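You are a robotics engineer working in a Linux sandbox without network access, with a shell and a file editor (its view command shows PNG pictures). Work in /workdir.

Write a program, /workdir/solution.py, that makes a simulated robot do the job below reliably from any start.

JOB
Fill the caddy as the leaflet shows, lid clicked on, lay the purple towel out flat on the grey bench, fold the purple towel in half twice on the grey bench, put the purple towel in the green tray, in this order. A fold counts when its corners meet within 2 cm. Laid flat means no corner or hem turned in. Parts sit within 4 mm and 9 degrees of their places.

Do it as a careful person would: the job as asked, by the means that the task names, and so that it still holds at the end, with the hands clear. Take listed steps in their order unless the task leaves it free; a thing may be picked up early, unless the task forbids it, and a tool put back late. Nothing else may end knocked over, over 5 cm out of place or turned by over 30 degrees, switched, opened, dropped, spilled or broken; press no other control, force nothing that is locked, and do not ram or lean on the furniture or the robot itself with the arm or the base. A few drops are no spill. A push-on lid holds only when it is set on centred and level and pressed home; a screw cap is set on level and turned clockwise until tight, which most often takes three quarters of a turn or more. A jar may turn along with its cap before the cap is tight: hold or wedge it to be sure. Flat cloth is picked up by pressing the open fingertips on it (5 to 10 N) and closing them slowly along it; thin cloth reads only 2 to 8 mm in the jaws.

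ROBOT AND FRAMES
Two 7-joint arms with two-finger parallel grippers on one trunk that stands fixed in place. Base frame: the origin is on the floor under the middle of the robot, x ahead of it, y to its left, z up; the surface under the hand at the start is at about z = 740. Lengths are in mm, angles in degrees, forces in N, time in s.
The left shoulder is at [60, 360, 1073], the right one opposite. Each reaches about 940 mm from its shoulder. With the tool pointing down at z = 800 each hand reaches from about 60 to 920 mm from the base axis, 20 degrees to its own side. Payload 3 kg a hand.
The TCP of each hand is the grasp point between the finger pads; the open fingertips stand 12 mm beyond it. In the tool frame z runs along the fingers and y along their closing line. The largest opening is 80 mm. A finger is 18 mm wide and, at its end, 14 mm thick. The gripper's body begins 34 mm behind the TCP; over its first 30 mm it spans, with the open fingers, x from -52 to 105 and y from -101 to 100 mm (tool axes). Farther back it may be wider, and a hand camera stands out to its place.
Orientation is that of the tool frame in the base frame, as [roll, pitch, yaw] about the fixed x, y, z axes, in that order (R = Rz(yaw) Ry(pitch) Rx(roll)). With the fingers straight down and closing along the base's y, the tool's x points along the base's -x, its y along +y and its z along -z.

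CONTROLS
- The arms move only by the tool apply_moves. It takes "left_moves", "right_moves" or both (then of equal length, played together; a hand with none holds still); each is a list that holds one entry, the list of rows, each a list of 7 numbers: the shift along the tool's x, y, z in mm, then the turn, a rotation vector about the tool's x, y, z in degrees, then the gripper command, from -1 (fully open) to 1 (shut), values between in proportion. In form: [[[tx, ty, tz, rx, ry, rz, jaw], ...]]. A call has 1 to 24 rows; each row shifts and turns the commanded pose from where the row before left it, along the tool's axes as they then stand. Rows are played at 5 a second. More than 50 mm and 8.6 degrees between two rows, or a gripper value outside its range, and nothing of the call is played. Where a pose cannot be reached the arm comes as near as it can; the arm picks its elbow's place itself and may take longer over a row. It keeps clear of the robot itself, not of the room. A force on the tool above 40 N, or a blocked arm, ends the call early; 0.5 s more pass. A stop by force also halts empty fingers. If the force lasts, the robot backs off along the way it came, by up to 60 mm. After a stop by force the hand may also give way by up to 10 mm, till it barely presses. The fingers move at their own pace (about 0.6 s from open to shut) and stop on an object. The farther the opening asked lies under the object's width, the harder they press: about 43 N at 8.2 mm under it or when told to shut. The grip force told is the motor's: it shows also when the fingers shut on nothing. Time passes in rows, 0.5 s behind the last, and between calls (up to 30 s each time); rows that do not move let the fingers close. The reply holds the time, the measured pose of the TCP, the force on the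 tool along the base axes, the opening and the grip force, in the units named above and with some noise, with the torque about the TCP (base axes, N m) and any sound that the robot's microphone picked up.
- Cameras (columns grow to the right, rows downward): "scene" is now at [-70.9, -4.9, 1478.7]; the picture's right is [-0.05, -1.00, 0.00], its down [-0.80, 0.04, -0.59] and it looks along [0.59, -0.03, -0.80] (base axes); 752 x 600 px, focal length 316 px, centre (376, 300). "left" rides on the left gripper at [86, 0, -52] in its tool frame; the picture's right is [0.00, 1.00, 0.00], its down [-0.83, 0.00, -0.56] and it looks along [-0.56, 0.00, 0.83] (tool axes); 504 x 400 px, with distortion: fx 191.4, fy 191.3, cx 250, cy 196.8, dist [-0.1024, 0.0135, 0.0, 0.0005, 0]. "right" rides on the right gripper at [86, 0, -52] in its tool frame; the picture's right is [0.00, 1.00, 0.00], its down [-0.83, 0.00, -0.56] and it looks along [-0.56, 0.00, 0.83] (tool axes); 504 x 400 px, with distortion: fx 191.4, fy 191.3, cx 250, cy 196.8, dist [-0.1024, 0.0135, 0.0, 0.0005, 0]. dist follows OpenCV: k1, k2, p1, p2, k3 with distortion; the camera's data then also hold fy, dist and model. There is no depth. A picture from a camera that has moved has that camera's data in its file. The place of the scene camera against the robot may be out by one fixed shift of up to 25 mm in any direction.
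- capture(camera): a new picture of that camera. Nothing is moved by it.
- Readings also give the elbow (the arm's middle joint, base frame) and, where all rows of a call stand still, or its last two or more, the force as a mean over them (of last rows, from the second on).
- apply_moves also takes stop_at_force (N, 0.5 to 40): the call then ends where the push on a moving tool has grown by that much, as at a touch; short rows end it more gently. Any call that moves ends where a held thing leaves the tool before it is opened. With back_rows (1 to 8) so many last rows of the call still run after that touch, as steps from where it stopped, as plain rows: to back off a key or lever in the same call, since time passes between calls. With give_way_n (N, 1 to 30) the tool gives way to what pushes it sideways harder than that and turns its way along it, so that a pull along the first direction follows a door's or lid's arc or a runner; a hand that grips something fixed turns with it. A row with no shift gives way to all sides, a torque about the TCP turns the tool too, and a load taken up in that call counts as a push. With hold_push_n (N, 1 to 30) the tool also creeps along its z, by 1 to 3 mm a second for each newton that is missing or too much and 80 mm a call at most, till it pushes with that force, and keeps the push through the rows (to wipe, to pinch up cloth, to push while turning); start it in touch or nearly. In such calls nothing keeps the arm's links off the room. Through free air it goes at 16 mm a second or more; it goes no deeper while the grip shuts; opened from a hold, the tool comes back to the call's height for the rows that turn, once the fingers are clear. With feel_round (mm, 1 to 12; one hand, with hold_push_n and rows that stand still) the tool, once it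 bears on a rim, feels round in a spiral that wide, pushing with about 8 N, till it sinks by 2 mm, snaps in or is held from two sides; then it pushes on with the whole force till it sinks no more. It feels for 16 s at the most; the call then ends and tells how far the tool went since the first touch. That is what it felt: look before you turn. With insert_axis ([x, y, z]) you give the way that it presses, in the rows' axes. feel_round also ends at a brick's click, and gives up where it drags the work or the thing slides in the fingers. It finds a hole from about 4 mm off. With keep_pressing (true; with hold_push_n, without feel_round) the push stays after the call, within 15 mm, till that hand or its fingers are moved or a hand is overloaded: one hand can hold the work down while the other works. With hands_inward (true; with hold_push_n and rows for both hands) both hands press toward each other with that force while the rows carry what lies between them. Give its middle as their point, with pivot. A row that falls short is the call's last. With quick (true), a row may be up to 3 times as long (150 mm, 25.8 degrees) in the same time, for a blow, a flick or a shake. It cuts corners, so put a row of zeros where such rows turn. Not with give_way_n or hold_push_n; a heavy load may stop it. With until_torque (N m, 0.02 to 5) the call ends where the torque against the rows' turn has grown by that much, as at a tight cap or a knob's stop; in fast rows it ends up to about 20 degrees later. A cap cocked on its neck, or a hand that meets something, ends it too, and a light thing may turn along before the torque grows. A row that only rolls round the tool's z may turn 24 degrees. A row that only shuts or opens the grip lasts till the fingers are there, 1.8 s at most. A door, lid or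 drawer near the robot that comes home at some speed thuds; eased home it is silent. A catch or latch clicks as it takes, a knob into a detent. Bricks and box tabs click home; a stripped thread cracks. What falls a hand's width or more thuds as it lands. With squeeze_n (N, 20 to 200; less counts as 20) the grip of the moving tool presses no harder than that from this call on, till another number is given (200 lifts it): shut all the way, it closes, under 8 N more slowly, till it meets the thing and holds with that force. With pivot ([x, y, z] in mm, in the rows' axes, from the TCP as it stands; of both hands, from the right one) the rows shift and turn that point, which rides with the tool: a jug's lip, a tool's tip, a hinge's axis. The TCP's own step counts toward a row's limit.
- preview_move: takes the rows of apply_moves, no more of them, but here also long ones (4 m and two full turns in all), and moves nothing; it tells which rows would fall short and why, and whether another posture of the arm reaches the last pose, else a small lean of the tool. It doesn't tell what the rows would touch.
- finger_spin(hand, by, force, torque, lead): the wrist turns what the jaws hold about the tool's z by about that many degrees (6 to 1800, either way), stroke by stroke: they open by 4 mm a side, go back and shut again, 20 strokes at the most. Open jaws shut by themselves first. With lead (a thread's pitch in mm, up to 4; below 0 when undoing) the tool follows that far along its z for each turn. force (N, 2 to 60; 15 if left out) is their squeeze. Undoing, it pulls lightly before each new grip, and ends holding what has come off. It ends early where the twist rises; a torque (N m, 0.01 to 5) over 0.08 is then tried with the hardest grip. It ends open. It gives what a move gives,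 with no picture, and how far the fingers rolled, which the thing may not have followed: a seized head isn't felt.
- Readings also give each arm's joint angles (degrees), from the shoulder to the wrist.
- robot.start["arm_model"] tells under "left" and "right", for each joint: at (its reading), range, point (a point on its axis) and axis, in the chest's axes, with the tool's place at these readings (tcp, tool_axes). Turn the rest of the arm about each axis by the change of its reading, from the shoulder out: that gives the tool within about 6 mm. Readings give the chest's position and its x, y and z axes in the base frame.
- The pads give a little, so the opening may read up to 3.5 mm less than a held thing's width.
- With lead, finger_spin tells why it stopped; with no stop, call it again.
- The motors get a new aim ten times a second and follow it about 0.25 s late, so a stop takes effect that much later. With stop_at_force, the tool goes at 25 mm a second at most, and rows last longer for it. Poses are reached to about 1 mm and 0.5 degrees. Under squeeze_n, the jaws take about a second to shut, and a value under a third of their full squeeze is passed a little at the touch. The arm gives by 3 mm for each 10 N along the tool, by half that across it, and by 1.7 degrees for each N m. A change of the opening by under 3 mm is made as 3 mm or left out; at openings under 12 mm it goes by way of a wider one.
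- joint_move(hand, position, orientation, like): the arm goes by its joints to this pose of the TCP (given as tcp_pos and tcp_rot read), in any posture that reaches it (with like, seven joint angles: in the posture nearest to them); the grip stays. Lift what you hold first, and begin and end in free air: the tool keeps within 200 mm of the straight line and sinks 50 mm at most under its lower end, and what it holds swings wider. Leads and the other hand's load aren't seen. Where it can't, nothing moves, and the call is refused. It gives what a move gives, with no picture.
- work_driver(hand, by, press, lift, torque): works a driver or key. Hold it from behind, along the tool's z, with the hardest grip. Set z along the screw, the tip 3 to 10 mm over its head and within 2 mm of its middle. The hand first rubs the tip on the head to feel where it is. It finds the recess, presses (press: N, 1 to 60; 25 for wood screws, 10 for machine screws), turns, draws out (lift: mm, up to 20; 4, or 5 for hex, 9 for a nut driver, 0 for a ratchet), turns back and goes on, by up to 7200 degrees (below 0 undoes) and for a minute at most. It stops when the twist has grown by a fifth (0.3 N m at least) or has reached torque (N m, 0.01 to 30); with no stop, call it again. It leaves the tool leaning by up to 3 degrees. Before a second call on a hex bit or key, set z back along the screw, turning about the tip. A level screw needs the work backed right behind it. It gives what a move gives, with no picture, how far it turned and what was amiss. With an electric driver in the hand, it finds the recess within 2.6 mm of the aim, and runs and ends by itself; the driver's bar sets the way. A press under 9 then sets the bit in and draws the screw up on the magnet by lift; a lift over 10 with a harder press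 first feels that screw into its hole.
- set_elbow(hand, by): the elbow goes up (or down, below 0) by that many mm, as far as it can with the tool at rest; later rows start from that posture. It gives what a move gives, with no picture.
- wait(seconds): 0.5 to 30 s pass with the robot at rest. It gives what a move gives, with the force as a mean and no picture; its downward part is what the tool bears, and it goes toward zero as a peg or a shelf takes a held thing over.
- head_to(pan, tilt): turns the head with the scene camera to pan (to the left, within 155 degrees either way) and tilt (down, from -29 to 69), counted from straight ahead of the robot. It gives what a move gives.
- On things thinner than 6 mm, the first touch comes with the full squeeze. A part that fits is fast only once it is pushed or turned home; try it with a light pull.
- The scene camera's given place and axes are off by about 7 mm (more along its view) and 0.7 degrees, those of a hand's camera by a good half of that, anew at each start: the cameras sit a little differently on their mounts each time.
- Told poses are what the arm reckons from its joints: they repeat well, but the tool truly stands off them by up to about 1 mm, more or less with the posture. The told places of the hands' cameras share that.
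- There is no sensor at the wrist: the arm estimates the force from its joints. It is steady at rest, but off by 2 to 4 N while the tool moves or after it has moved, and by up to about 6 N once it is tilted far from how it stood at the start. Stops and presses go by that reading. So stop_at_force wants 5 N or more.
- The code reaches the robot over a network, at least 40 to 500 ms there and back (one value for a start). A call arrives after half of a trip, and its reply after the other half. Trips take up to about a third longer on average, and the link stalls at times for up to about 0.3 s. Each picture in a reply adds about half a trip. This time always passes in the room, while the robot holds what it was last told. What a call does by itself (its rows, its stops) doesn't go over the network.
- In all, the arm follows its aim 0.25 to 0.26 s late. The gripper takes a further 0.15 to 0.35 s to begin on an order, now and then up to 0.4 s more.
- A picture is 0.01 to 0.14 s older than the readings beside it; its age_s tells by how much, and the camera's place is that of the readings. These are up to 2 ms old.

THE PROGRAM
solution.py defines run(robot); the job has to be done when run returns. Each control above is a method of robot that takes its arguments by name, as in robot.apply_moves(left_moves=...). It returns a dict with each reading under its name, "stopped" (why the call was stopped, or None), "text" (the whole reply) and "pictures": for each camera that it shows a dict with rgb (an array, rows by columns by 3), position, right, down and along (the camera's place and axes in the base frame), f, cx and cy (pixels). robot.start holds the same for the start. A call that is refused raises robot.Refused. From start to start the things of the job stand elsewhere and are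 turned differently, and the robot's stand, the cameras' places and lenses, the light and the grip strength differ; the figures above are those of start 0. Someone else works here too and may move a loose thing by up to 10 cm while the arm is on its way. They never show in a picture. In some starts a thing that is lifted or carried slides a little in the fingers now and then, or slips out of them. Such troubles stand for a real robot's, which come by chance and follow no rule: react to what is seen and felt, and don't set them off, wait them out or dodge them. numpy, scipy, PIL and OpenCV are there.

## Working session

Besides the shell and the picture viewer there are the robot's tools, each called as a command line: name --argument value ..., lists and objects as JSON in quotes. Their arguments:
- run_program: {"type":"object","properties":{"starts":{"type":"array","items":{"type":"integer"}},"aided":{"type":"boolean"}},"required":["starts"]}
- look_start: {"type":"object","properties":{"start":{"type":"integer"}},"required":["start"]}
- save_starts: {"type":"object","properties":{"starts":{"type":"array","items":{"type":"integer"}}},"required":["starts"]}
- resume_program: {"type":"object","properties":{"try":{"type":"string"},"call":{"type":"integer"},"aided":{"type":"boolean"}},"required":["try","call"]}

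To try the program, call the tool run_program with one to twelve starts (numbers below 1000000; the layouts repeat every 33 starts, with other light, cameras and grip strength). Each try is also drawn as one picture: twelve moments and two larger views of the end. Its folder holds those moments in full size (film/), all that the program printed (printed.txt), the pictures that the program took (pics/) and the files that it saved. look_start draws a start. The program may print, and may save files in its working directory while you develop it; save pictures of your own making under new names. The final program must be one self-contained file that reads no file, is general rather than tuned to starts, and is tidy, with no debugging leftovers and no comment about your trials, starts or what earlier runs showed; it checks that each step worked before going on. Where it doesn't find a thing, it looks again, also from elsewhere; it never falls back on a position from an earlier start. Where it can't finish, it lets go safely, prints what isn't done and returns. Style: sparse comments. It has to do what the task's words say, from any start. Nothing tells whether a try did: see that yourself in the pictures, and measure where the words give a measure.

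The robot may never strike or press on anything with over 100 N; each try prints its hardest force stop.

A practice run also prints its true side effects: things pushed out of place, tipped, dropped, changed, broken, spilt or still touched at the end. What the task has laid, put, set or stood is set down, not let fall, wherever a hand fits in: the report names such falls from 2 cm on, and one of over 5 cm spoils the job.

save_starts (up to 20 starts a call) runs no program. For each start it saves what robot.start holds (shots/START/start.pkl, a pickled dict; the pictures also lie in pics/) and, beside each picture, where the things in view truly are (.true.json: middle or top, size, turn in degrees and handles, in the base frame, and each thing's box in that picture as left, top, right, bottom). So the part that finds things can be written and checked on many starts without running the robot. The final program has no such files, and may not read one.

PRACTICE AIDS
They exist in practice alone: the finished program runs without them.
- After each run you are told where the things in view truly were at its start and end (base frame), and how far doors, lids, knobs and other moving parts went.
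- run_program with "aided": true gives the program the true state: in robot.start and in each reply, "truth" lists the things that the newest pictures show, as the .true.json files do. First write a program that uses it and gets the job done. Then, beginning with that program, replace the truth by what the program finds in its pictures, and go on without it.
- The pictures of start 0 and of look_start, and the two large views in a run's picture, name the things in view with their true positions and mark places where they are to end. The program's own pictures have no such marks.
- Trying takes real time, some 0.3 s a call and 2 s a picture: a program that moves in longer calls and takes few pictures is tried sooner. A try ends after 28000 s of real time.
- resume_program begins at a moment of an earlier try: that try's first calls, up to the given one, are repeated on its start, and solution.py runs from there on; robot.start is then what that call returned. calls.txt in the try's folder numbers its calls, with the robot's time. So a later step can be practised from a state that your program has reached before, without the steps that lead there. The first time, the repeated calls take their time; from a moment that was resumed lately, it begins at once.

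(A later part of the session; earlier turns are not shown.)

run_program --starts '[364,365,368,373,376,378,380,382,383,385,387,390]' --aided true

```text
start 364: the program ran to its end; ended at 156 s after 82 calls; force stops 0; side effects: none; picture: runs/091_start364/film.png
truly, at the start (base frame, mm): hand cream jar middle [460.0, -186.0, 765.0], turned -140.0 degrees; nail oil bottle middle [390.0, -272.0, 781.0], turned 7.0 degrees; sanding block middle [296.0, -214.0, 760.0], turned -22.0 degrees; nail file middle [316.0, -275.0, 805.0], turned -90.0 degrees; dotting pen middle [318.0, -352.0, 806.0], turned -90.0 degrees; dusting brush middle [474.0, -287.0, 787.0], turned 163.0 degrees; cream jar lid middle [388.0, -213.0, 754.0], turned -90.0 degrees; purple towel middle [444.0, 48.0, 754.0], its own corners [[460.0, 60.0, 743.0], [557.0, -28.0, 746.0], [390.0, -109.0, 743.0], [326.0, 146.0, 743.0]], 48% lying open; grey bench top [648.0, 52.0, 740.0], turned -90.0 degrees; green tray top [421.0, 373.0, 744.0], turned -103.0 degrees; wooden caddy middle [558.0, -253.0, 762.0], turned -90.0 degrees; caddy leaflet middle [795.0, 15.0, 873.0], turned -105.0 degrees; caddy work board middle [453.0, -253.0, 755.0], turned -90.0 degrees; laundry bin middle [801.0, -373.0, 770.0], turned -70.0 degrees; green tray middle [421.0, 373.0, 749.0], turned -103.0 degrees
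truly, at the end (base frame, mm): hand cream jar middle [460.0, -186.0, 765.0], turned -140.0 degrees; nail oil bottle middle [390.0, -272.0, 781.0], turned 7.0 degrees; sanding block middle [296.0, -214.0, 760.0], turned -22.0 degrees; nail file middle [316.0, -275.0, 805.0], turned -90.0 degrees; cuticle stick middle [316.0, -312.0, 805.0], turned -90.0 degrees; dotting pen middle [318.0, -352.0, 806.0], turned -90.0 degrees; dusting brush middle [474.0, -287.0, 787.0], turned 163.0 degrees; cream jar lid middle [388.0, -213.0, 754.0], turned -90.0 degrees; purple towel middle [418.0, 377.0, 756.0], its own corners [[329.0, 344.0, 769.0], [329.0, 339.0, 747.0], [322.0, 333.0, 752.0], [321.0, 328.0, 762.0]], 27% lying open; grey bench top [648.0, 52.0, 740.0], turned -90.0 degrees; green tray top [421.0, 373.0, 744.0], turned -103.0 degrees; green tray middle [421.0, 373.0, 749.0], turned -103.0 degrees; caddy work board middle [453.0, -253.0, 755.0], turned -90.0 degrees; wooden caddy middle [558.0, -253.0, 762.0], turned -90.0 degrees; pink t-shirt middle [762.0, 485.0, 775.0], its own corners (two of the hem, then the upper outer ends) [[786.0, 425.0, 741.0], [739.0, 476.0, 741.0], [772.0, 593.0, 741.0], [801.0, 510.0, 741.0]], the middle of its top edge [784.0, 501.0, 817.0], 17% lying open

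start 365: the program ran to its end; ended at 259 s after 128 calls; force stops 0; side effects: none; picture: runs/091_start365/film.png
truly, at the start (base frame, mm): hand cream jar middle [453.0, -173.0, 765.0], turned -90.0 degrees; nail oil bottle middle [467.0, -333.0, 781.0], turned 31.0 degrees; sanding block middle [312.0, -219.0, 760.0], turned -17.0 degrees; nail file middle [316.0, -275.0, 805.0], turned -90.0 degrees; cuticle stick middle [317.0, -312.0, 805.0], turned -90.0 degrees; dotting pen middle [318.0, -352.0, 806.0], turned -90.0 degrees; dusting brush middle [399.0, -278.0, 787.0], turned -48.0 degrees; cream jar lid middle [388.0, -213.0, 754.0], turned -90.0 degrees; purple towel middle [444.0, 48.0, 754.0], its own corners [[460.0, 60.0, 743.0], [557.0, -28.0, 746.0], [390.0, -109.0, 743.0], [325.0, 146.0, 743.0]], 48% lying open; grey bench top [648.0, 52.0, 740.0], turned -90.0 degrees; green tray top [485.0, 397.0, 744.0], turned -112.0 degrees; caddy leaflet middle [792.0, 26.0, 873.0], turned -79.0 degrees; wooden caddy middle [558.0, -253.0, 762.0], turned -90.0 degrees; caddy work board middle [453.0, -253.0, 755.0], turned -90.0 degrees; green tray middle [485.0, 397.0, 749.0], turned -112.0 degrees; pink t-shirt middle [762.0, 486.0, 775.0], its own corners (two of the hem, then the upper outer ends) [[786.0, 426.0, 741.0], [739.0, 476.0, 741.0], [772.0, 593.0, 741.0], [800.0, 510.0, 741.0]], the middle of its top edge [783.0, 502.0, 817.0], 17% lying open
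truly, at the end (base frame, mm): hand cream jar middle [453.0, -173.0, 765.0], turned -90.0 degrees; nail oil bottle middle [467.0, -333.0, 781.0], turned 31.0 degrees; sanding block middle [312.0, -219.0, 760.0], turned -17.0 degrees; nail file middle [316.0, -275.0, 805.0], turned -90.0 degrees; cuticle stick middle [317.0, -312.0, 805.0], turned -90.0 degrees; dotting pen middle [318.0, -352.0, 806.0], turned -90.0 degrees; dusting brush middle [399.0, -278.0, 787.0], turned -48.0 degrees; cream jar lid middle [388.0, -213.0, 754.0], turned -90.0 degrees; purple towel middle [487.0, 400.0, 756.0], its own corners [[386.0, 358.0, 759.0], [389.0, 358.0, 751.0], [397.0, 367.0, 747.0], [393.0, 371.0, 770.0]], 28% lying open; grey bench top [648.0, 52.0, 740.0], turned -90.0 degrees; green tray top [485.0, 397.0, 744.0], turned -112.0 degrees; green tray middle [485.0, 397.0, 749.0], turned -112.0 degrees; pink t-shirt middle [762.0, 486.0, 775.0], its own corners (two of the hem, then the upper outer ends) [[786.0, 426.0, 741.0], [739.0, 476.0, 741.0], [772.0, 593.0, 741.0], [800.0, 510.0, 741.0]], the middle of its top edge [783.0, 502.0, 817.0], 17% lying open; caddy work board middle [453.0, -253.0, 755.0], turned -90.0 degrees; wooden caddy middle [558.0, -253.0, 762.0], turned -90.0 degrees

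start 368: the program ran to its end; ended at 154 s after 79 calls; force stops 0; side effects: none; picture: runs/091_start368/film.png
truly, at the start (base frame, mm): hand cream jar middle [453.0, -173.0, 765.0], turned -90.0 degrees; nail oil bottle middle [475.0, -234.0, 781.0], turned 158.0 degrees; sanding block middle [436.0, -507.0, 752.0], turned 179.0 degrees; nail file middle [316.0, -275.0, 805.0], turned -90.0 degrees; cuticle stick middle [317.0, -312.0, 805.0], turned -90.0 degrees; dotting pen middle [318.0, -352.0, 806.0], turned -90.0 degrees; dusting brush middle [442.0, -357.0, 787.0], turned 81.0 degrees; cream jar lid middle [383.0, -178.0, 754.0], turned -103.0 degrees; purple towel middle [444.0, 48.0, 754.0], its own corners [[460.0, 60.0, 743.0], [557.0, -28.0, 746.0], [390.0, -109.0, 743.0], [325.0, 146.0, 743.0]], 48% lying open; grey bench top [648.0, 52.0, 740.0], turned -90.0 degrees; green tray top [420.0, 343.0, 744.0], turned -85.0 degrees; wooden caddy middle [558.0, -253.0, 762.0], turned -90.0 degrees; caddy work board middle [453.0, -253.0, 755.0], turned -90.0 degrees; caddy leaflet middle [792.0, 103.0, 873.0], turned -97.0 degrees; green tray middle [420.0, 343.0, 749.0], turned -85.0 degrees; laundry bin middle [855.0, -350.0, 770.0], turned -101.0 degrees
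truly, at the end (base frame, mm): hand cream jar middle [453.0, -173.0, 765.0], turned -90.0 degrees; nail oil bottle middle [475.0, -234.0, 781.0], turned 158.0 degrees; sanding block middle [436.0, -507.0, 752.0], turned 179.0 degrees; nail file middle [316.0, -275.0, 805.0], turned -90.0 degrees; cuticle stick middle [317.0, -312.0, 805.0], turned -90.0 degrees; dotting pen middle [318.0, -352.0, 806.0], turned -90.0 degrees; dusting brush middle [442.0, -357.0, 787.0], turned 81.0 degrees; cream jar lid middle [383.0, -178.0, 754.0], turned -103.0 degrees; purple towel middle [419.0, 350.0, 756.0], its own corners [[348.0, 282.0, 770.0], [354.0, 282.0, 747.0], [349.0, 272.0, 752.0], [347.0, 267.0, 762.0]], 28% lying open; grey bench top [648.0, 52.0, 740.0], turned -90.0 degrees; green tray top [420.0, 343.0, 744.0], turned -85.0 degrees; green tray middle [420.0, 343.0, 749.0], turned -85.0 degrees; caddy work board middle [453.0, -253.0, 755.0], turned -90.0 degrees; wooden caddy middle [558.0, -253.0, 762.0], turned -90.0 degrees; pink t-shirt middle [762.0, 486.0, 775.0], its own corners (two of the hem, then the upper outer ends) [[786.0, 426.0, 741.0], [739.0, 476.0, 741.0], [772.0, 593.0, 741.0], [800.0, 510.0, 741.0]], the middle of its top edge [783.0, 502.0, 817.0], 17% lying open; caddy leaflet middle [792.0, 103.0, 873.0], turned -97.0 degrees

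start 373: the program ran to its end; ended at 150 s after 80 calls; force stops 0; side effects: none; picture: runs/091_start373/film.png
truly, at the start (base frame, mm): hand cream jar middle [453.0, -173.0, 765.0], turned -90.0 degrees; nail oil bottle middle [477.0, -251.0, 781.0], turned 44.0 degrees; sanding block middle [292.0, -179.0, 760.0], turned 28.0 degrees; nail file middle [316.0, -275.0, 805.0], turned -90.0 degrees; cuticle stick middle [316.0, -312.0, 805.0], turned -90.0 degrees; dotting pen middle [318.0, -352.0, 806.0], turned -90.0 degrees; dusting brush middle [403.0, -303.0, 787.0], turned -35.0 degrees; cream jar lid middle [388.0, -213.0, 754.0], turned -90.0 degrees; purple towel middle [444.0, 48.0, 754.0], its own corners [[460.0, 60.0, 743.0], [557.0, -28.0, 746.0], [390.0, -109.0, 743.0], [326.0, 146.0, 743.0]], 48% lying open; grey bench top [648.0, 52.0, 740.0], turned -90.0 degrees; green tray top [469.0, 380.0, 744.0], turned -99.0 degrees; caddy work board middle [453.0, -253.0, 755.0], turned -90.0 degrees; wooden caddy middle [558.0, -253.0, 762.0], turned -90.0 degrees; caddy leaflet middle [796.0, -27.0, 873.0], turned -106.0 degrees; green tray middle [469.0, 380.0, 749.0], turned -99.0 degrees
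truly, at the end (base frame, mm): hand cream jar middle [453.0, -173.0, 765.0], turned -90.0 degrees; nail oil bottle middle [477.0, -251.0, 781.0], turned 44.0 degrees; sanding block middle [292.0, -179.0, 760.0], turned 28.0 degrees; nail file middle [316.0, -275.0, 805.0], turned -90.0 degrees; cuticle stick middle [316.0, -312.0, 805.0], turned -90.0 degrees; dotting pen middle [318.0, -352.0, 806.0], turned -90.0 degrees; dusting brush middle [403.0, -303.0, 787.0], turned -35.0 degrees; cream jar lid middle [388.0, -213.0, 754.0], turned -90.0 degrees; purple towel middle [473.0, 379.0, 756.0], its own corners [[391.0, 323.0, 769.0], [390.0, 331.0, 747.0], [390.0, 314.0, 748.0], [388.0, 315.0, 762.0]], 26% lying open; grey bench top [648.0, 52.0, 740.0], turned -90.0 degrees; green tray top [469.0, 380.0, 744.0], turned -99.0 degrees; green tray middle [469.0, 380.0, 749.0], turned -99.0 degrees; caddy work board middle [453.0, -253.0, 755.0], turned -90.0 degrees; pink t-shirt middle [762.0, 485.0, 775.0], its own corners (two of the hem, then the upper outer ends) [[786.0, 425.0, 741.0], [739.0, 476.0, 741.0], [772.0, 593.0, 741.0], [801.0, 510.0, 741.0]], the middle of its top edge [784.0, 501.0, 817.0], 17% lying open; wooden caddy middle [558.0, -253.0, 762.0], turned -90.0 degrees

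start 376: the program ran to its end; ended at 174 s after 79 calls; force stops 0; side effects: none; picture: runs/091_start376/film.png
truly, at the start (base frame, mm): hand cream jar middle [453.0, -173.0, 765.0], turned -90.0 degrees; nail oil bottle middle [373.0, -287.0, 781.0], turned 59.0 degrees; sanding block middle [326.0, -434.0, 752.0], turned -169.0 degrees; nail file middle [316.0, -275.0, 805.0], turned -90.0 degrees; cuticle stick middle [316.0, -312.0, 805.0], turned -90.0 degrees; dotting pen middle [318.0, -352.0, 806.0], turned -90.0 degrees; dusting brush middle [400.0, -344.0, 787.0], turned 45.0 degrees; cream jar lid middle [373.0, -170.0, 754.0], turned -10.0 degrees; purple towel middle [444.0, 48.0, 754.0], its own corners [[460.0, 60.0, 743.0], [557.0, -28.0, 746.0], [390.0, -109.0, 743.0], [326.0, 146.0, 743.0]], 48% lying open; grey bench top [648.0, 52.0, 740.0], turned -90.0 degrees; green tray top [441.0, 337.0, 744.0], turned -73.0 degrees; caddy leaflet middle [769.0, -17.0, 873.0], turned -84.0 degrees; wooden caddy middle [558.0, -253.0, 762.0], turned -90.0 degrees; caddy work board middle [453.0, -253.0, 755.0], turned -90.0 degrees; green tray middle [441.0, 337.0, 749.0], turned -73.0 degrees; laundry bin middle [805.0, -369.0, 770.0], turned -88.0 degrees
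truly, at the end (base frame, mm): hand cream jar middle [453.0, -173.0, 765.0], turned -90.0 degrees; nail oil bottle middle [373.0, -287.0, 781.0], turned 59.0 degrees; sanding block middle [326.0, -434.0, 752.0], turned -169.0 degrees; nail file middle [316.0, -275.0, 805.0], turned -90.0 degrees; cuticle stick middle [316.0, -312.0, 805.0], turned -90.0 degrees; dotting pen middle [318.0, -352.0, 806.0], turned -90.0 degrees; dusting brush middle [400.0, -344.0, 787.0], turned 45.0 degrees; cream jar lid middle [373.0, -170.0, 754.0], turned -10.0 degrees; purple towel middle [436.0, 337.0, 757.0], its own corners [[373.0, 261.0, 769.0], [381.0, 257.0, 747.0], [379.0, 249.0, 752.0], [379.0, 244.0, 762.0]], 27% lying open; grey bench top [648.0, 52.0, 740.0], turned -90.0 degrees; green tray top [441.0, 337.0, 744.0], turned -73.0 degrees; green tray middle [441.0, 337.0, 749.0], turned -73.0 degrees; caddy work board middle [453.0, -253.0, 755.0], turned -90.0 degrees; wooden caddy middle [558.0, -253.0, 762.0], turned -90.0 degrees; pink t-shirt middle [762.0, 485.0, 775.0], its own corners (two of the hem, then the upper outer ends) [[786.0, 425.0, 741.0], [739.0, 476.0, 741.0], [772.0, 593.0, 741.0], [801.0, 510.0, 741.0]], the middle of its top edge [784.0, 501.0, 817.0], 17% lying open

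start 378: the program ran to its end; ended at 204 s after 81 calls; force stops 0; side effects: none; picture: runs/091_start378/film.png
truly, at the start (base frame, mm): hand cream jar middle [453.0, -223.0, 765.0], turned -90.0 degrees; nail oil bottle middle [457.0, -340.0, 781.0], turned -106.0 degrees; sanding block middle [313.0, -204.0, 760.0], turned -54.0 degrees; nail file middle [316.0, -325.0, 805.0], turned -90.0 degrees; cuticle stick middle [317.0, -362.0, 805.0], turned -90.0 degrees; dotting pen middle [318.0, -402.0, 806.0], turned -90.0 degrees; dusting brush middle [365.0, -320.0, 787.0], turned 162.0 degrees; cream jar lid middle [388.0, -263.0, 754.0], turned -90.0 degrees; purple towel middle [444.0, -2.0, 754.0], its own corners [[460.0, 10.0, 743.0], [557.0, -78.0, 746.0], [390.0, -159.0, 743.0], [326.0, 96.0, 743.0]], 48% lying open; grey bench top [648.0, 2.0, 740.0], turned -90.0 degrees; green tray top [445.0, 301.0, 744.0], turned -89.0 degrees; wooden caddy middle [558.0, -303.0, 762.0], turned -90.0 degrees; green tray middle [445.0, 301.0, 749.0], turned -89.0 degrees; caddy work board middle [453.0, -303.0, 755.0], turned -90.0 degrees; caddy leaflet middle [750.0, -82.0, 873.0], turned -88.0 degrees; pink t-shirt middle [762.0, 436.0, 775.0], its own corners (two of the hem, then the upper outer ends) [[786.0, 376.0, 741.0], [739.0, 426.0, 741.0], [772.0, 543.0, 741.0], [800.0, 460.0, 741.0]], the middle of its top edge [783.0, 452.0, 817.0], 17% lying open
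truly, at the end (base frame, mm): hand cream jar middle [453.0, -223.0, 765.0], turned -90.0 degrees; nail oil bottle middle [457.0, -340.0, 781.0], turned -106.0 degrees; sanding block middle [313.0, -204.0, 760.0], turned -54.0 degrees; nail file middle [316.0, -325.0, 805.0], turned -90.0 degrees; cuticle stick middle [317.0, -362.0, 805.0], turned -90.0 degrees; dotting pen middle [318.0, -402.0, 806.0], turned -90.0 degrees; dusting brush middle [365.0, -320.0, 787.0], turned 162.0 degrees; cream jar lid middle [388.0, -263.0, 754.0], turned -90.0 degrees; purple towel middle [450.0, 304.0, 757.0], its own corners [[386.0, 232.0, 771.0], [382.0, 242.0, 747.0], [374.0, 226.0, 750.0], [376.0, 225.0, 763.0]], 26% lying open; grey bench top [648.0, 2.0, 740.0], turned -90.0 degrees; green tray top [445.0, 301.0, 744.0], turned -89.0 degrees; green tray middle [445.0, 301.0, 749.0], turned -89.0 degrees; caddy work board middle [453.0, -303.0, 755.0], turned -90.0 degrees; wooden caddy middle [558.0, -303.0, 762.0], turned -90.0 degrees; pink t-shirt middle [762.0, 436.0, 775.0], its own corners (two of the hem, then the upper outer ends) [[786.0, 376.0, 741.0], [739.0, 426.0, 741.0], [772.0, 543.0, 741.0], [800.0, 460.0, 741.0]], the middle of its top edge [783.0, 452.0, 817.0], 17% lying open

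start 380: the program ran to its end; ended at 164 s after 81 calls; force stops 0; side effects: none; picture: runs/091_start380/film.png
truly, at the start (base frame, mm): hand cream jar middle [453.0, -173.0, 765.0], turned -90.0 degrees; nail oil bottle middle [353.0, -300.0, 781.0], turned 117.0 degrees; sanding block middle [297.0, -181.0, 760.0], turned 110.0 degrees; nail file middle [316.0, -275.0, 805.0], turned -90.0 degrees; cuticle stick middle [317.0, -312.0, 805.0], turned -90.0 degrees; dotting pen middle [318.0, -352.0, 806.0], turned -90.0 degrees; dusting brush middle [407.0, -291.0, 787.0], turned 65.0 degrees; cream jar lid middle [377.0, -199.0, 754.0], turned 147.0 degrees; purple towel middle [444.0, 48.0, 754.0], its own corners [[460.0, 60.0, 743.0], [557.0, -28.0, 746.0], [390.0, -109.0, 743.0], [325.0, 146.0, 743.0]], 48% lying open; grey bench top [648.0, 52.0, 740.0], turned -90.0 degrees; green tray top [476.0, 382.0, 744.0], turned -108.0 degrees; wooden caddy middle [558.0, -253.0, 762.0], turned -90.0 degrees; caddy leaflet middle [816.0, -6.0, 873.0], turned -75.0 degrees; caddy work board middle [453.0, -253.0, 755.0], turned -90.0 degrees; green tray middle [476.0, 382.0, 749.0], turned -108.0 degrees; laundry bin middle [803.0, -402.0, 770.0], turned -94.0 degrees
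truly, at the end (base frame, mm): hand cream jar middle [453.0, -173.0, 765.0], turned -90.0 degrees; nail oil bottle middle [353.0, -300.0, 781.0], turned 117.0 degrees; sanding block middle [297.0, -181.0, 760.0], turned 110.0 degrees; nail file middle [316.0, -275.0, 805.0], turned -90.0 degrees; cuticle stick middle [317.0, -312.0, 805.0], turned -90.0 degrees; dotting pen middle [318.0, -352.0, 806.0], turned -90.0 degrees; dusting brush middle [407.0, -291.0, 787.0], turned 65.0 degrees; cream jar lid middle [377.0, -199.0, 754.0], turned 147.0 degrees; purple towel middle [475.0, 385.0, 756.0], its own corners [[379.0, 354.0, 768.0], [388.0, 347.0, 747.0], [380.0, 344.0, 752.0], [383.0, 333.0, 763.0]], 28% lying open; grey bench top [648.0, 52.0, 740.0], turned -90.0 degrees; green tray top [476.0, 382.0, 744.0], turned -108.0 degrees; green tray middle [476.0, 382.0, 749.0], turned -108.0 degrees; caddy work board middle [453.0, -253.0, 755.0], turned -90.0 degrees; pink t-shirt middle [762.0, 486.0, 775.0], its own corners (two of the hem, then the upper outer ends) [[786.0, 426.0, 741.0], [739.0, 476.0, 741.0], [772.0, 593.0, 741.0], [800.0, 510.0, 741.0]], the middle of its top edge [783.0, 502.0, 817.0], 17% lying open; wooden caddy middle [558.0, -253.0, 762.0], turned -90.0 degrees

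start 382: the program ran to its end; ended at 281 s after 115 calls; force stops 0; side effects: none; picture: runs/091_start382/film.png
truly, at the start (base frame, mm): hand cream jar middle [458.0, -311.0, 765.0], turned -134.0 degrees; nail oil bottle middle [377.0, -381.0, 781.0], turned 129.0 degrees; sanding block middle [263.0, -274.0, 752.0], turned 101.0 degrees; nail file middle [316.0, -375.0, 805.0], turned -90.0 degrees; cuticle stick middle [317.0, -412.0, 805.0], turned -90.0 degrees; dotting pen middle [318.0, -452.0, 806.0], turned -90.0 degrees; dusting brush middle [460.0, -436.0, 787.0], turned 50.0 degrees; cream jar lid middle [389.0, -284.0, 754.0], turned 151.0 degrees; purple towel middle [444.0, -52.0, 754.0], its own corners [[460.0, -40.0, 743.0], [557.0, -128.0, 746.0], [390.0, -209.0, 743.0], [326.0, 46.0, 743.0]], 48% lying open; grey bench top [648.0, -48.0, 740.0], turned -90.0 degrees; green tray top [470.0, 255.0, 744.0], turned -112.0 degrees; wooden caddy middle [558.0, -353.0, 762.0], turned -90.0 degrees; caddy work board middle [453.0, -353.0, 755.0], turned -90.0 degrees; caddy leaflet middle [809.0, -100.0, 873.0], turned -87.0 degrees; laundry bin middle [808.0, -490.0, 770.0], turned -90.0 degrees
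truly, at the end (base frame, mm): hand cream jar middle [458.0, -311.0, 765.0], turned -134.0 degrees; nail oil bottle middle [377.0, -381.0, 781.0], turned 129.0 degrees; sanding block middle [263.0, -274.0, 752.0], turned 101.0 degrees; nail file middle [316.0, -375.0, 805.0], turned -90.0 degrees; cuticle stick middle [317.0, -412.0, 805.0], turned -90.0 degrees; dotting pen middle [318.0, -452.0, 806.0], turned -90.0 degrees; dusting brush middle [460.0, -436.0, 787.0], turned 50.0 degrees; cream jar lid middle [389.0, -284.0, 754.0], turned 151.0 degrees; purple towel middle [464.0, 252.0, 756.0], its own corners [[363.0, 218.0, 751.0], [363.0, 216.0, 743.0], [403.0, 212.0, 743.0], [371.0, 237.0, 775.0]], 26% lying open; grey bench top [648.0, -48.0, 740.0], turned -90.0 degrees; green tray top [533.0, 401.0, 744.0], turned -115.0 degrees; green tray middle [533.0, 401.0, 749.0], turned -115.0 degrees; caddy work board middle [453.0, -353.0, 755.0], turned -90.0 degrees; wooden caddy middle [558.0, -353.0, 762.0], turned -90.0 degrees; pink t-shirt middle [766.0, 389.0, 775.0], its own corners (two of the hem, then the upper outer ends) [[783.0, 323.0, 741.0], [741.0, 379.0, 742.0], [775.0, 499.0, 741.0], [801.0, 410.0, 741.0]], the middle of its top edge [792.0, 401.0, 815.0], 16% lying open

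start 383: the program ran to its end; ended at 157 s after 81 calls; force stops 0; side effects: none; picture: runs/091_start383/film.png
truly, at the start (base frame, mm): hand cream jar middle [389.0, -154.0, 765.0], turned 94.0 degrees; nail oil bottle middle [409.0, -219.0, 781.0], turned 161.0 degrees; sanding block middle [301.0, -173.0, 760.0], turned -134.0 degrees; nail file middle [316.0, -275.0, 805.0], turned -90.0 degrees; cuticle stick middle [316.0, -312.0, 805.0], turned -90.0 degrees; dotting pen middle [318.0, -352.0, 806.0], turned -90.0 degrees; dusting brush middle [395.0, -286.0, 787.0], turned -137.0 degrees; cream jar lid middle [464.0, -189.0, 754.0], turned 72.0 degrees; purple towel middle [444.0, 48.0, 754.0], its own corners [[460.0, 60.0, 743.0], [557.0, -28.0, 746.0], [390.0, -109.0, 743.0], [326.0, 146.0, 743.0]], 48% lying open; grey bench top [648.0, 52.0, 740.0], turned -90.0 degrees; green tray top [455.0, 329.0, 744.0], turned -58.0 degrees; wooden caddy middle [558.0, -253.0, 762.0], turned -90.0 degrees; caddy work board middle [453.0, -253.0, 755.0], turned -90.0 degrees; green tray middle [455.0, 329.0, 749.0], turned -58.0 degrees; caddy leaflet middle [820.0, -39.0, 873.0], turned -96.0 degrees; laundry bin middle [828.0, -381.0, 770.0], turned -91.0 degrees
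truly, at the end (base frame, mm): hand cream jar middle [389.0, -154.0, 765.0], turned 94.0 degrees; nail oil bottle middle [409.0, -219.0, 781.0], turned 161.0 degrees; sanding block middle [301.0, -173.0, 760.0], turned -134.0 degrees; nail file middle [316.0, -275.0, 805.0], turned -90.0 degrees; cuticle stick middle [316.0, -312.0, 805.0], turned -90.0 degrees; dotting pen middle [318.0, -352.0, 806.0], turned -90.0 degrees; dusting brush middle [395.0, -286.0, 787.0], turned -137.0 degrees; cream jar lid middle [464.0, -189.0, 754.0], turned 72.0 degrees; purple towel middle [453.0, 328.0, 757.0], its own corners [[414.0, 240.0, 768.0], [416.0, 240.0, 747.0], [414.0, 230.0, 752.0], [419.0, 225.0, 762.0]], 27% lying open; grey bench top [648.0, 52.0, 740.0], turned -90.0 degrees; green tray top [455.0, 329.0, 744.0], turned -58.0 degrees; green tray middle [455.0, 329.0, 749.0], turned -58.0 degrees; caddy work board middle [453.0, -253.0, 755.0], turned -90.0 degrees; wooden caddy middle [558.0, -253.0, 762.0], turned -90.0 degrees; pink t-shirt middle [762.0, 485.0, 775.0], its own corners (two of the hem, then the upper outer ends) [[786.0, 425.0, 741.0], [739.0, 476.0, 741.0], [772.0, 593.0, 741.0], [801.0, 510.0, 741.0]], the middle of its top edge [784.0, 501.0, 817.0], 17% lying open

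start 385: the program ran to its end; ended at 168 s after 80 calls; force stops 0; side effects: none; picture: runs/091_start385/film.png
truly, at the start (base frame, mm): hand cream jar middle [472.0, -256.0, 765.0], turned 8.0 degrees; nail oil bottle middle [388.0, -365.0, 781.0], turned 92.0 degrees; sanding block middle [263.0, -420.0, 752.0], turned 88.0 degrees; nail file middle [316.0, -375.0, 805.0], turned -90.0 degrees; cuticle stick middle [316.0, -412.0, 805.0], turned -90.0 degrees; dotting pen middle [318.0, -452.0, 806.0], turned -90.0 degrees; dusting brush middle [444.0, -387.0, 787.0], turned -36.0 degrees; cream jar lid middle [388.0, -313.0, 754.0], turned -90.0 degrees; purple towel middle [444.0, -52.0, 754.0], its own corners [[460.0, -40.0, 743.0], [557.0, -128.0, 746.0], [390.0, -209.0, 743.0], [326.0, 46.0, 743.0]], 48% lying open; grey bench top [648.0, -48.0, 740.0], turned -90.0 degrees; green tray top [416.0, 258.0, 744.0], turned -88.0 degrees; wooden caddy middle [558.0, -353.0, 762.0], turned -90.0 degrees; caddy work board middle [453.0, -353.0, 755.0], turned -90.0 degrees; caddy leaflet middle [747.0, 23.0, 873.0], turned -74.0 degrees; green tray middle [416.0, 258.0, 749.0], turned -88.0 degrees
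truly, at the end (base frame, mm): hand cream jar middle [472.0, -256.0, 765.0], turned 8.0 degrees; nail oil bottle middle [388.0, -365.0, 781.0], turned 92.0 degrees; sanding block middle [263.0, -420.0, 752.0], turned 88.0 degrees; nail file middle [316.0, -375.0, 805.0], turned -90.0 degrees; cuticle stick middle [316.0, -412.0, 805.0], turned -90.0 degrees; dotting pen middle [318.0, -452.0, 806.0], turned -90.0 degrees; dusting brush middle [444.0, -387.0, 787.0], turned -36.0 degrees; cream jar lid middle [388.0, -313.0, 754.0], turned -90.0 degrees; purple towel middle [418.0, 266.0, 757.0], its own corners [[344.0, 202.0, 770.0], [348.0, 208.0, 747.0], [336.0, 195.0, 749.0], [337.0, 194.0, 763.0]], 26% lying open; grey bench top [648.0, -48.0, 740.0], turned -90.0 degrees; green tray top [416.0, 258.0, 744.0], turned -88.0 degrees; green tray middle [416.0, 258.0, 749.0], turned -88.0 degrees; caddy work board middle [453.0, -353.0, 755.0], turned -90.0 degrees; wooden caddy middle [558.0, -353.0, 762.0], turned -90.0 degrees; pink t-shirt middle [762.0, 385.0, 775.0], its own corners (two of the hem, then the upper outer ends) [[786.0, 325.0, 741.0], [739.0, 376.0, 741.0], [772.0, 493.0, 741.0], [801.0, 410.0, 741.0]], the middle of its top edge [784.0, 401.0, 817.0], 17% lying open; caddy leaflet middle [747.0, 23.0, 873.0], turned -74.0 degrees

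start 387: the program ran to its end; ended at 158 s after 80 calls; force stops 0; side effects: none; picture: runs/091_start387/film.png
truly, at the start (base frame, mm): hand cream jar middle [453.0, -173.0, 765.0], turned -90.0 degrees; nail oil bottle middle [429.0, -259.0, 781.0], turned 20.0 degrees; sanding block middle [328.0, -479.0, 752.0], turned 10.0 degrees; nail file middle [316.0, -275.0, 805.0], turned -90.0 degrees; cuticle stick middle [317.0, -312.0, 805.0], turned -90.0 degrees; dotting pen middle [318.0, -352.0, 806.0], turned -90.0 degrees; dusting brush middle [406.0, -314.0, 787.0], turned 42.0 degrees; cream jar lid middle [335.0, -165.0, 754.0], turned 11.0 degrees; purple towel middle [444.0, 48.0, 754.0], its own corners [[460.0, 60.0, 743.0], [557.0, -28.0, 746.0], [390.0, -109.0, 743.0], [325.0, 146.0, 743.0]], 48% lying open; grey bench top [648.0, 52.0, 740.0], turned -90.0 degrees; green tray top [428.0, 390.0, 744.0], turned -92.0 degrees; caddy leaflet middle [773.0, 101.0, 873.0], turned -87.0 degrees; wooden caddy middle [558.0, -253.0, 762.0], turned -90.0 degrees; caddy work board middle [453.0, -253.0, 755.0], turned -90.0 degrees
truly, at the end (base frame, mm): hand cream jar middle [453.0, -173.0, 765.0], turned -90.0 degrees; nail oil bottle middle [429.0, -259.0, 781.0], turned 20.0 degrees; sanding block middle [328.0, -479.0, 752.0], turned 10.0 degrees; nail file middle [316.0, -275.0, 805.0], turned -90.0 degrees; cuticle stick middle [317.0, -312.0, 805.0], turned -90.0 degrees; dotting pen middle [318.0, -352.0, 806.0], turned -90.0 degrees; dusting brush middle [406.0, -314.0, 787.0], turned 42.0 degrees; cream jar lid middle [335.0, -165.0, 754.0], turned 11.0 degrees; purple towel middle [422.0, 387.0, 756.0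], its own corners [[338.0, 335.0, 769.0], [346.0, 330.0, 747.0], [340.0, 322.0, 752.0], [336.0, 318.0, 758.0]], 28% lying open; grey bench top [648.0, 52.0, 740.0], turned -90.0 degrees; green tray top [428.0, 390.0, 744.0], turned -92.0 degrees; green tray middle [428.0, 390.0, 749.0], turned -92.0 degrees; caddy work board middle [453.0, -253.0, 755.0], turned -90.0 degrees; wooden caddy middle [558.0, -253.0, 762.0], turned -90.0 degrees; pink t-shirt middle [762.0, 486.0, 775.0], its own corners (two of the hem, then the upper outer ends) [[786.0, 426.0, 741.0], [739.0, 476.0, 741.0], [772.0, 593.0, 741.0], [800.0, 510.0, 741.0]], the middle of its top edge [783.0, 502.0, 817.0], 17% lying open; caddy leaflet middle [773.0, 101.0, 873.0], turned -87.0 degrees

start 390: the program ran to its end; ended at 170 s after 81 calls; force stops 0; side effects: none; picture: runs/091_start390/film.png
truly, at the start (base frame, mm): hand cream jar middle [418.0, -259.0, 765.0], turned 179.0 degrees; nail oil bottle middle [453.0, -348.0, 781.0], turned -90.0 degrees; sanding block middle [323.0, -285.0, 760.0], turned -90.0 degrees; nail file middle [316.0, -375.0, 805.0], turned -90.0 degrees; cuticle stick middle [317.0, -412.0, 805.0], turned -90.0 degrees; dotting pen middle [318.0, -452.0, 806.0], turned -90.0 degrees; dusting brush middle [367.0, -401.0, 787.0], turned 69.0 degrees; cream jar lid middle [388.0, -313.0, 754.0], turned -90.0 degrees; purple towel middle [444.0, -52.0, 754.0], its own corners [[460.0, -40.0, 743.0], [557.0, -128.0, 746.0], [390.0, -209.0, 743.0], [326.0, 46.0, 743.0]], 48% lying open; grey bench top [648.0, -48.0, 740.0], turned -90.0 degrees; green tray top [430.0, 278.0, 744.0], turned -89.0 degrees; caddy work board middle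 [453.0, -353.0, 755.0], turned -90.0 degrees; wooden caddy middle [558.0, -353.0, 762.0], turned -90.0 degrees; green tray middle [430.0, 278.0, 749.0], turned -89.0 degrees
truly, at the end (base frame, mm): hand cream jar middle [418.0, -259.0, 765.0], turned 179.0 degrees; nail oil bottle middle [453.0, -348.0, 781.0], turned -90.0 degrees; sanding block middle [323.0, -285.0, 760.0], turned -90.0 degrees; nail file middle [316.0, -375.0, 805.0], turned -90.0 degrees; cuticle stick middle [317.0, -412.0, 805.0], turned -90.0 degrees; dotting pen middle [318.0, -452.0, 806.0], turned -90.0 degrees; dusting brush middle [367.0, -401.0, 787.0], turned 69.0 degrees; cream jar lid middle [388.0, -313.0, 754.0], turned -90.0 degrees; purple towel middle [431.0, 289.0, 757.0], its own corners [[354.0, 233.0, 768.0], [359.0, 226.0, 747.0], [349.0, 213.0, 748.0], [351.0, 228.0, 764.0]], 28% lying open; grey bench top [648.0, -48.0, 740.0], turned -90.0 degrees; green tray top [430.0, 278.0, 744.0], turned -89.0 degrees; green tray middle [430.0, 278.0, 749.0], turned -89.0 degrees; caddy work board middle [453.0, -353.0, 755.0], turned -90.0 degrees; wooden caddy middle [558.0, -353.0, 762.0], turned -90.0 degrees; pink t-shirt middle [762.0, 386.0, 775.0], its own corners (two of the hem, then the upper outer ends) [[786.0, 326.0, 741.0], [739.0, 376.0, 741.0], [772.0, 493.0, 741.0], [800.0, 410.0, 741.0]], the middle of its top edge [783.0, 402.0, 817.0], 17% lying open
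```

```bash
cd /workdir; for d in runs/091*; do echo == $d; grep -E ">> " $d/out.txt | grep -v "a0.4[678] 0.4" | sed -E 's/\| FLAT.*near/FLAT/' | cut -c1-200; done
```

```text
== runs/091_start364
>> SEE #39 [339,278] y3 b6 a0.99 FLAT 289 1.0 8.0
>> VAR (14, 192)
>> SEE #56 [175,287] y0 b10 a0.52 sq-0.3 true-0.8 | STRIP right [-6,-10] left [-9,-8] z[6,5] w[171,170] 0.54 17.0
>> SEE #66 [171,153] y0 b11 a0.27 | PACK B[-6,-9] C[-4,-14] D[2,0] z[3,8,18,23] spread 15 0.29 29.0
>> WALL #67 12
>> WALL #68 11
>> SEE #82 [174,152] y-14 b11 a0.27 | PACK B[-5,-8] C[-5,-13] D[-1,5] z[7,12,22,29] spread 18 0.27 37.0
== runs/091_start365
>> SEE #37 [339,279] y-0 b6 a1.00 FLAT 290 1.0 7.0
>> SEE #55 [273,287] y-1 b11 a0.81 FLAT 290 0.83 18.0
>> SEE #72 [340,279] y-2 b4 a1.00 FLAT 290 1.0 10.0
>> VAR (20, 192)
>> MOVED
>> FAIL fold_across pinch Slip() [44.5, 45.6]
>> FAIL fold_across Slip() [44.5, 45.6]
>> SEE #87 [335,280] y-1 b9 a0.97 FLAT 290 0.98 12.0
>> VAR (20, 192)
>> SEE #104 [173,288] y-0 b8 a0.52 sq-0.5 true-0.8 | STRIP right [7,10] left [2,9] z[3,3] w[168,169] 0.55 13.0
>> SEE #114 [174,150] y-1 b12 a0.27 | PACK B[7,10] C[-1,14] D[0,1] z[7,3,25,14] spread 14 0.29 28.0
>> SEE #128 [163,142] y-18 b11 a0.24 | PACK B[5,11] C[0,14] D[-3,-1] z[11,7,30,19] spread 15 0.28 33.0
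== runs/091_start368
>> SEE #39 [339,278] y0 b8 a0.99 FLAT 293 1.0 7.0
>> VAR (14, 214)
>> SEE #56 [175,288] y1 b10 a0.52 sq0.4 true0.2 | STRIP right [-8,-11] left [-8,-11] z[6,6] w[170,170] 0.52 17.0
>> SEE #66 [172,152] y1 b10 a0.27 | PACK B[-8,-10] C[-7,-12] D[-1,-1] z[3,7,19,24] spread 14 0.27 30.0
>> SEE #79 [172,151] y8 b10 a0.27 | PACK B[-6,-9] C[-9,-14] D[-6,1] z[7,12,22,30] spread 17 0.28 34.0
== runs/091_start373
>> SEE #39 [337,279] y-0 b6 a0.99 FLAT 289 1.0 9.0
>> VAR (20, 214)
>> SEE #56 [173,291] y0 b12 a0.52 sq0.9 true0.0 | STRIP right [-2,-14] left [-8,-14] z[4,8] w[167,170] 0.53 16.0
>> SEE #66 [173,148] y-0 b9 a0.26 | PACK B[-2,-15] C[-5,-14] D[0,-8] z[3,5,17,25] spread 15 0.27 31.0
>> SEE #80 [168,145] y-3 b13 a0.25 | PACK B[1,-17] C[-1,-16] D[1,-8] z[7,8,22,29] spread 17 0.26 34.0
== runs/091_start376
>> SEE #39 [339,280] y1 b6 a1.00 FLAT 290 1.0 7.0
>> VAR (14, 192)
>> SEE #56 [174,289] y0 b8 a0.53 sq-0.0 true0.4 | STRIP right [-7,-11] left [-6,-10] z[6,8] w[170,170] 0.55 15.0
>> SEE #66 [170,154] y1 b11 a0.27 | PACK B[-6,-10] C[-4,-15] D[-3,-1] z[3,8,16,23] spread 16 0.29 28.0
>> SEE #79 [169,149] y16 b9 a0.26 | PACK B[-4,-7] C[-6,-12] D[-7,6] z[7,12,22,29] spread 18 0.27 40.0
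== runs/091_start378
>> SEE #39 [341,279] y1 b6 a1.00 FLAT 285 1.0 7.0
>> VAR (20, 192)
>> SEE #58 [174,292] y1 b15 a0.52 sq0.2 true-0.2 | STRIP right [-13,-16] left [-15,-14] z[3,3] w[169,167] 0.53 19.0
>> SEE #68 [175,149] y1 b11 a0.27 | PACK B[-14,-16] C[-11,-18] D[-3,-13] z[3,3,16,25] spread 21 0.26 39.0
>> SEE #81 [172,145] y8 b16 a0.25 | PACK B[-10,-15] C[-8,-16] D[3,-10] z[7,10,23,31] spread 18 0.26 41.0
== runs/091_start380
>> SEE #39 [339,279] y2 b7 a1.00 FLAT 286 1.0 7.0
>> VAR (14, 214)
>> SEE #56 [174,285] y0 b11 a0.50 sq-0.7 true0.2 | STRIP right [-9,-5] left [11,-5] z[7,9] w[170,159] 0.52 22.0
>> SEE #66 [175,150] y-1 b10 a0.27 | PACK B[-9,-5] C[4,-12] D[-8,3] z[3,8,17,23] spread 19 0.28 31.0
>> WALL #67 12
>> WALL #68 11
>> SEE #81 [176,150] y-15 b11 a0.27 | PACK B[-7,-5] C[-1,-15] D[-11,4] z[7,12,23,28] spread 21 0.28 34.0
== runs/091_start382
>> SEE #37 [339,279] y2 b6 a1.00 FLAT 288 1.0 8.0
>> SEE #57 [276,287] y-1 b10 a0.81 FLAT 288 0.82 18.0
>> SEE #74 [339,280] y0 b5 a1.00 FLAT 288 0.99 9.0
>> VAR (20, 214)
>> SEE #92 [170,293] y-0 b13 a0.51 sq0.1 true-0.6 | STRIP right [38,10] left [34,8] z[3,3] w[166,165] 0.52 15.0
>> SEE #102 [172,151] y0 b12 a0.26 | PACK B[38,10] C[8,25] D[0,1] z[3,3,56,11] spread 39 0.28 56.0
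>> SEE #115 [176,143] y-23 b13 a0.25 | PACK B[38,12] C[-1,22] D[-1,2] z[3,3,35,11] spread 41 0.26 50.0
== runs/091_start383
>> SEE #39 [339,280] y1 b7 a1.00 FLAT 290 1.0 8.0
>> VAR (14, 192)
>> SEE #57 [176,288] y0 b11 a0.53 sq-0.3 true-1.0 | STRIP right [-7,-11] left [-10,-9] z[11,5] w[171,170] 0.55 16.0
>> SEE #67 [171,155] y1 b12 a0.27 | PACK B[-6,-10] C[-2,-15] D[3,-1] z[3,7,18,23] spread 15 0.28 30.0
>> SEE #81 [167,146] y31 b10 a0.25 | PACK B[-7,-8] C[-5,-14] D[-2,1] z[7,12,22,28] spread 16 0.27 39.0
== runs/091_start385
>> SEE #39 [338,279] y-0 b5 a1.00 FLAT 283 0.98 7.0
>> VAR (20, 192)
>> SEE #57 [172,291] y0 b13 a0.52 sq-0.2 true0.2 | STRIP right [-15,-13] left [-13,-11] z[3,3] w[168,166] 0.53 19.0
>> SEE #67 [177,147] y-0 b13 a0.26 | PACK B[-15,-13] C[-12,-10] D[-5,-4] z[3,3,18,25] spread 20 0.28 37.0
>> SEE #80 [167,143] y3 b13 a0.24 | PACK B[-13,-12] C[-12,-13] D[-4,-6] z[7,9,23,30] spread 18 0.26 37.0
== runs/091_start387
>> SEE #39 [339,281] y-1 b6 a1.00 FLAT 283 1.0 7.0
>> VAR (14, 214)
>> SEE #56 [175,289] y0 b10 a0.53 sq-0.2 true-0.6 | STRIP right [-7,-11] left [-8,-10] z[7,8] w[171,168] 0.53 18.0
>> SEE #66 [172,152] y-0 b10 a0.27 | PACK B[-7,-11] C[-7,-13] D[-4,1] z[3,8,14,22] spread 15 0.28 28.0
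>> SEE #80 [175,152] y-3 b9 a0.27 | PACK B[-6,-8] C[-9,-12] D[-8,5] z[7,12,18,29] spread 17 0.28 35.0
== runs/091_start390
>> SEE #39 [340,280] y2 b6 a1.00 FLAT 288 1.0 7.0
>> VAR (20, 214)
>> SEE #57 [176,289] y-2 b15 a0.52 sq-3.3 true-3.1 | STRIP right [-11,-9] left [-7,-12] z[5,7] w[171,168] 0.52 21.0
>> SEE #67 [179,147] y-3 b10 a0.27 | PACK B[-11,-10] C[-6,0] D[0,3] z[3,6,20,24] spread 16 0.27 35.0
>> SEE #81 [172,148] y-1 b11 a0.26 | PACK B[-10,-13] C[-8,2] D[-5,7] z[7,8,24,28] spread 21 0.28 40.0
```

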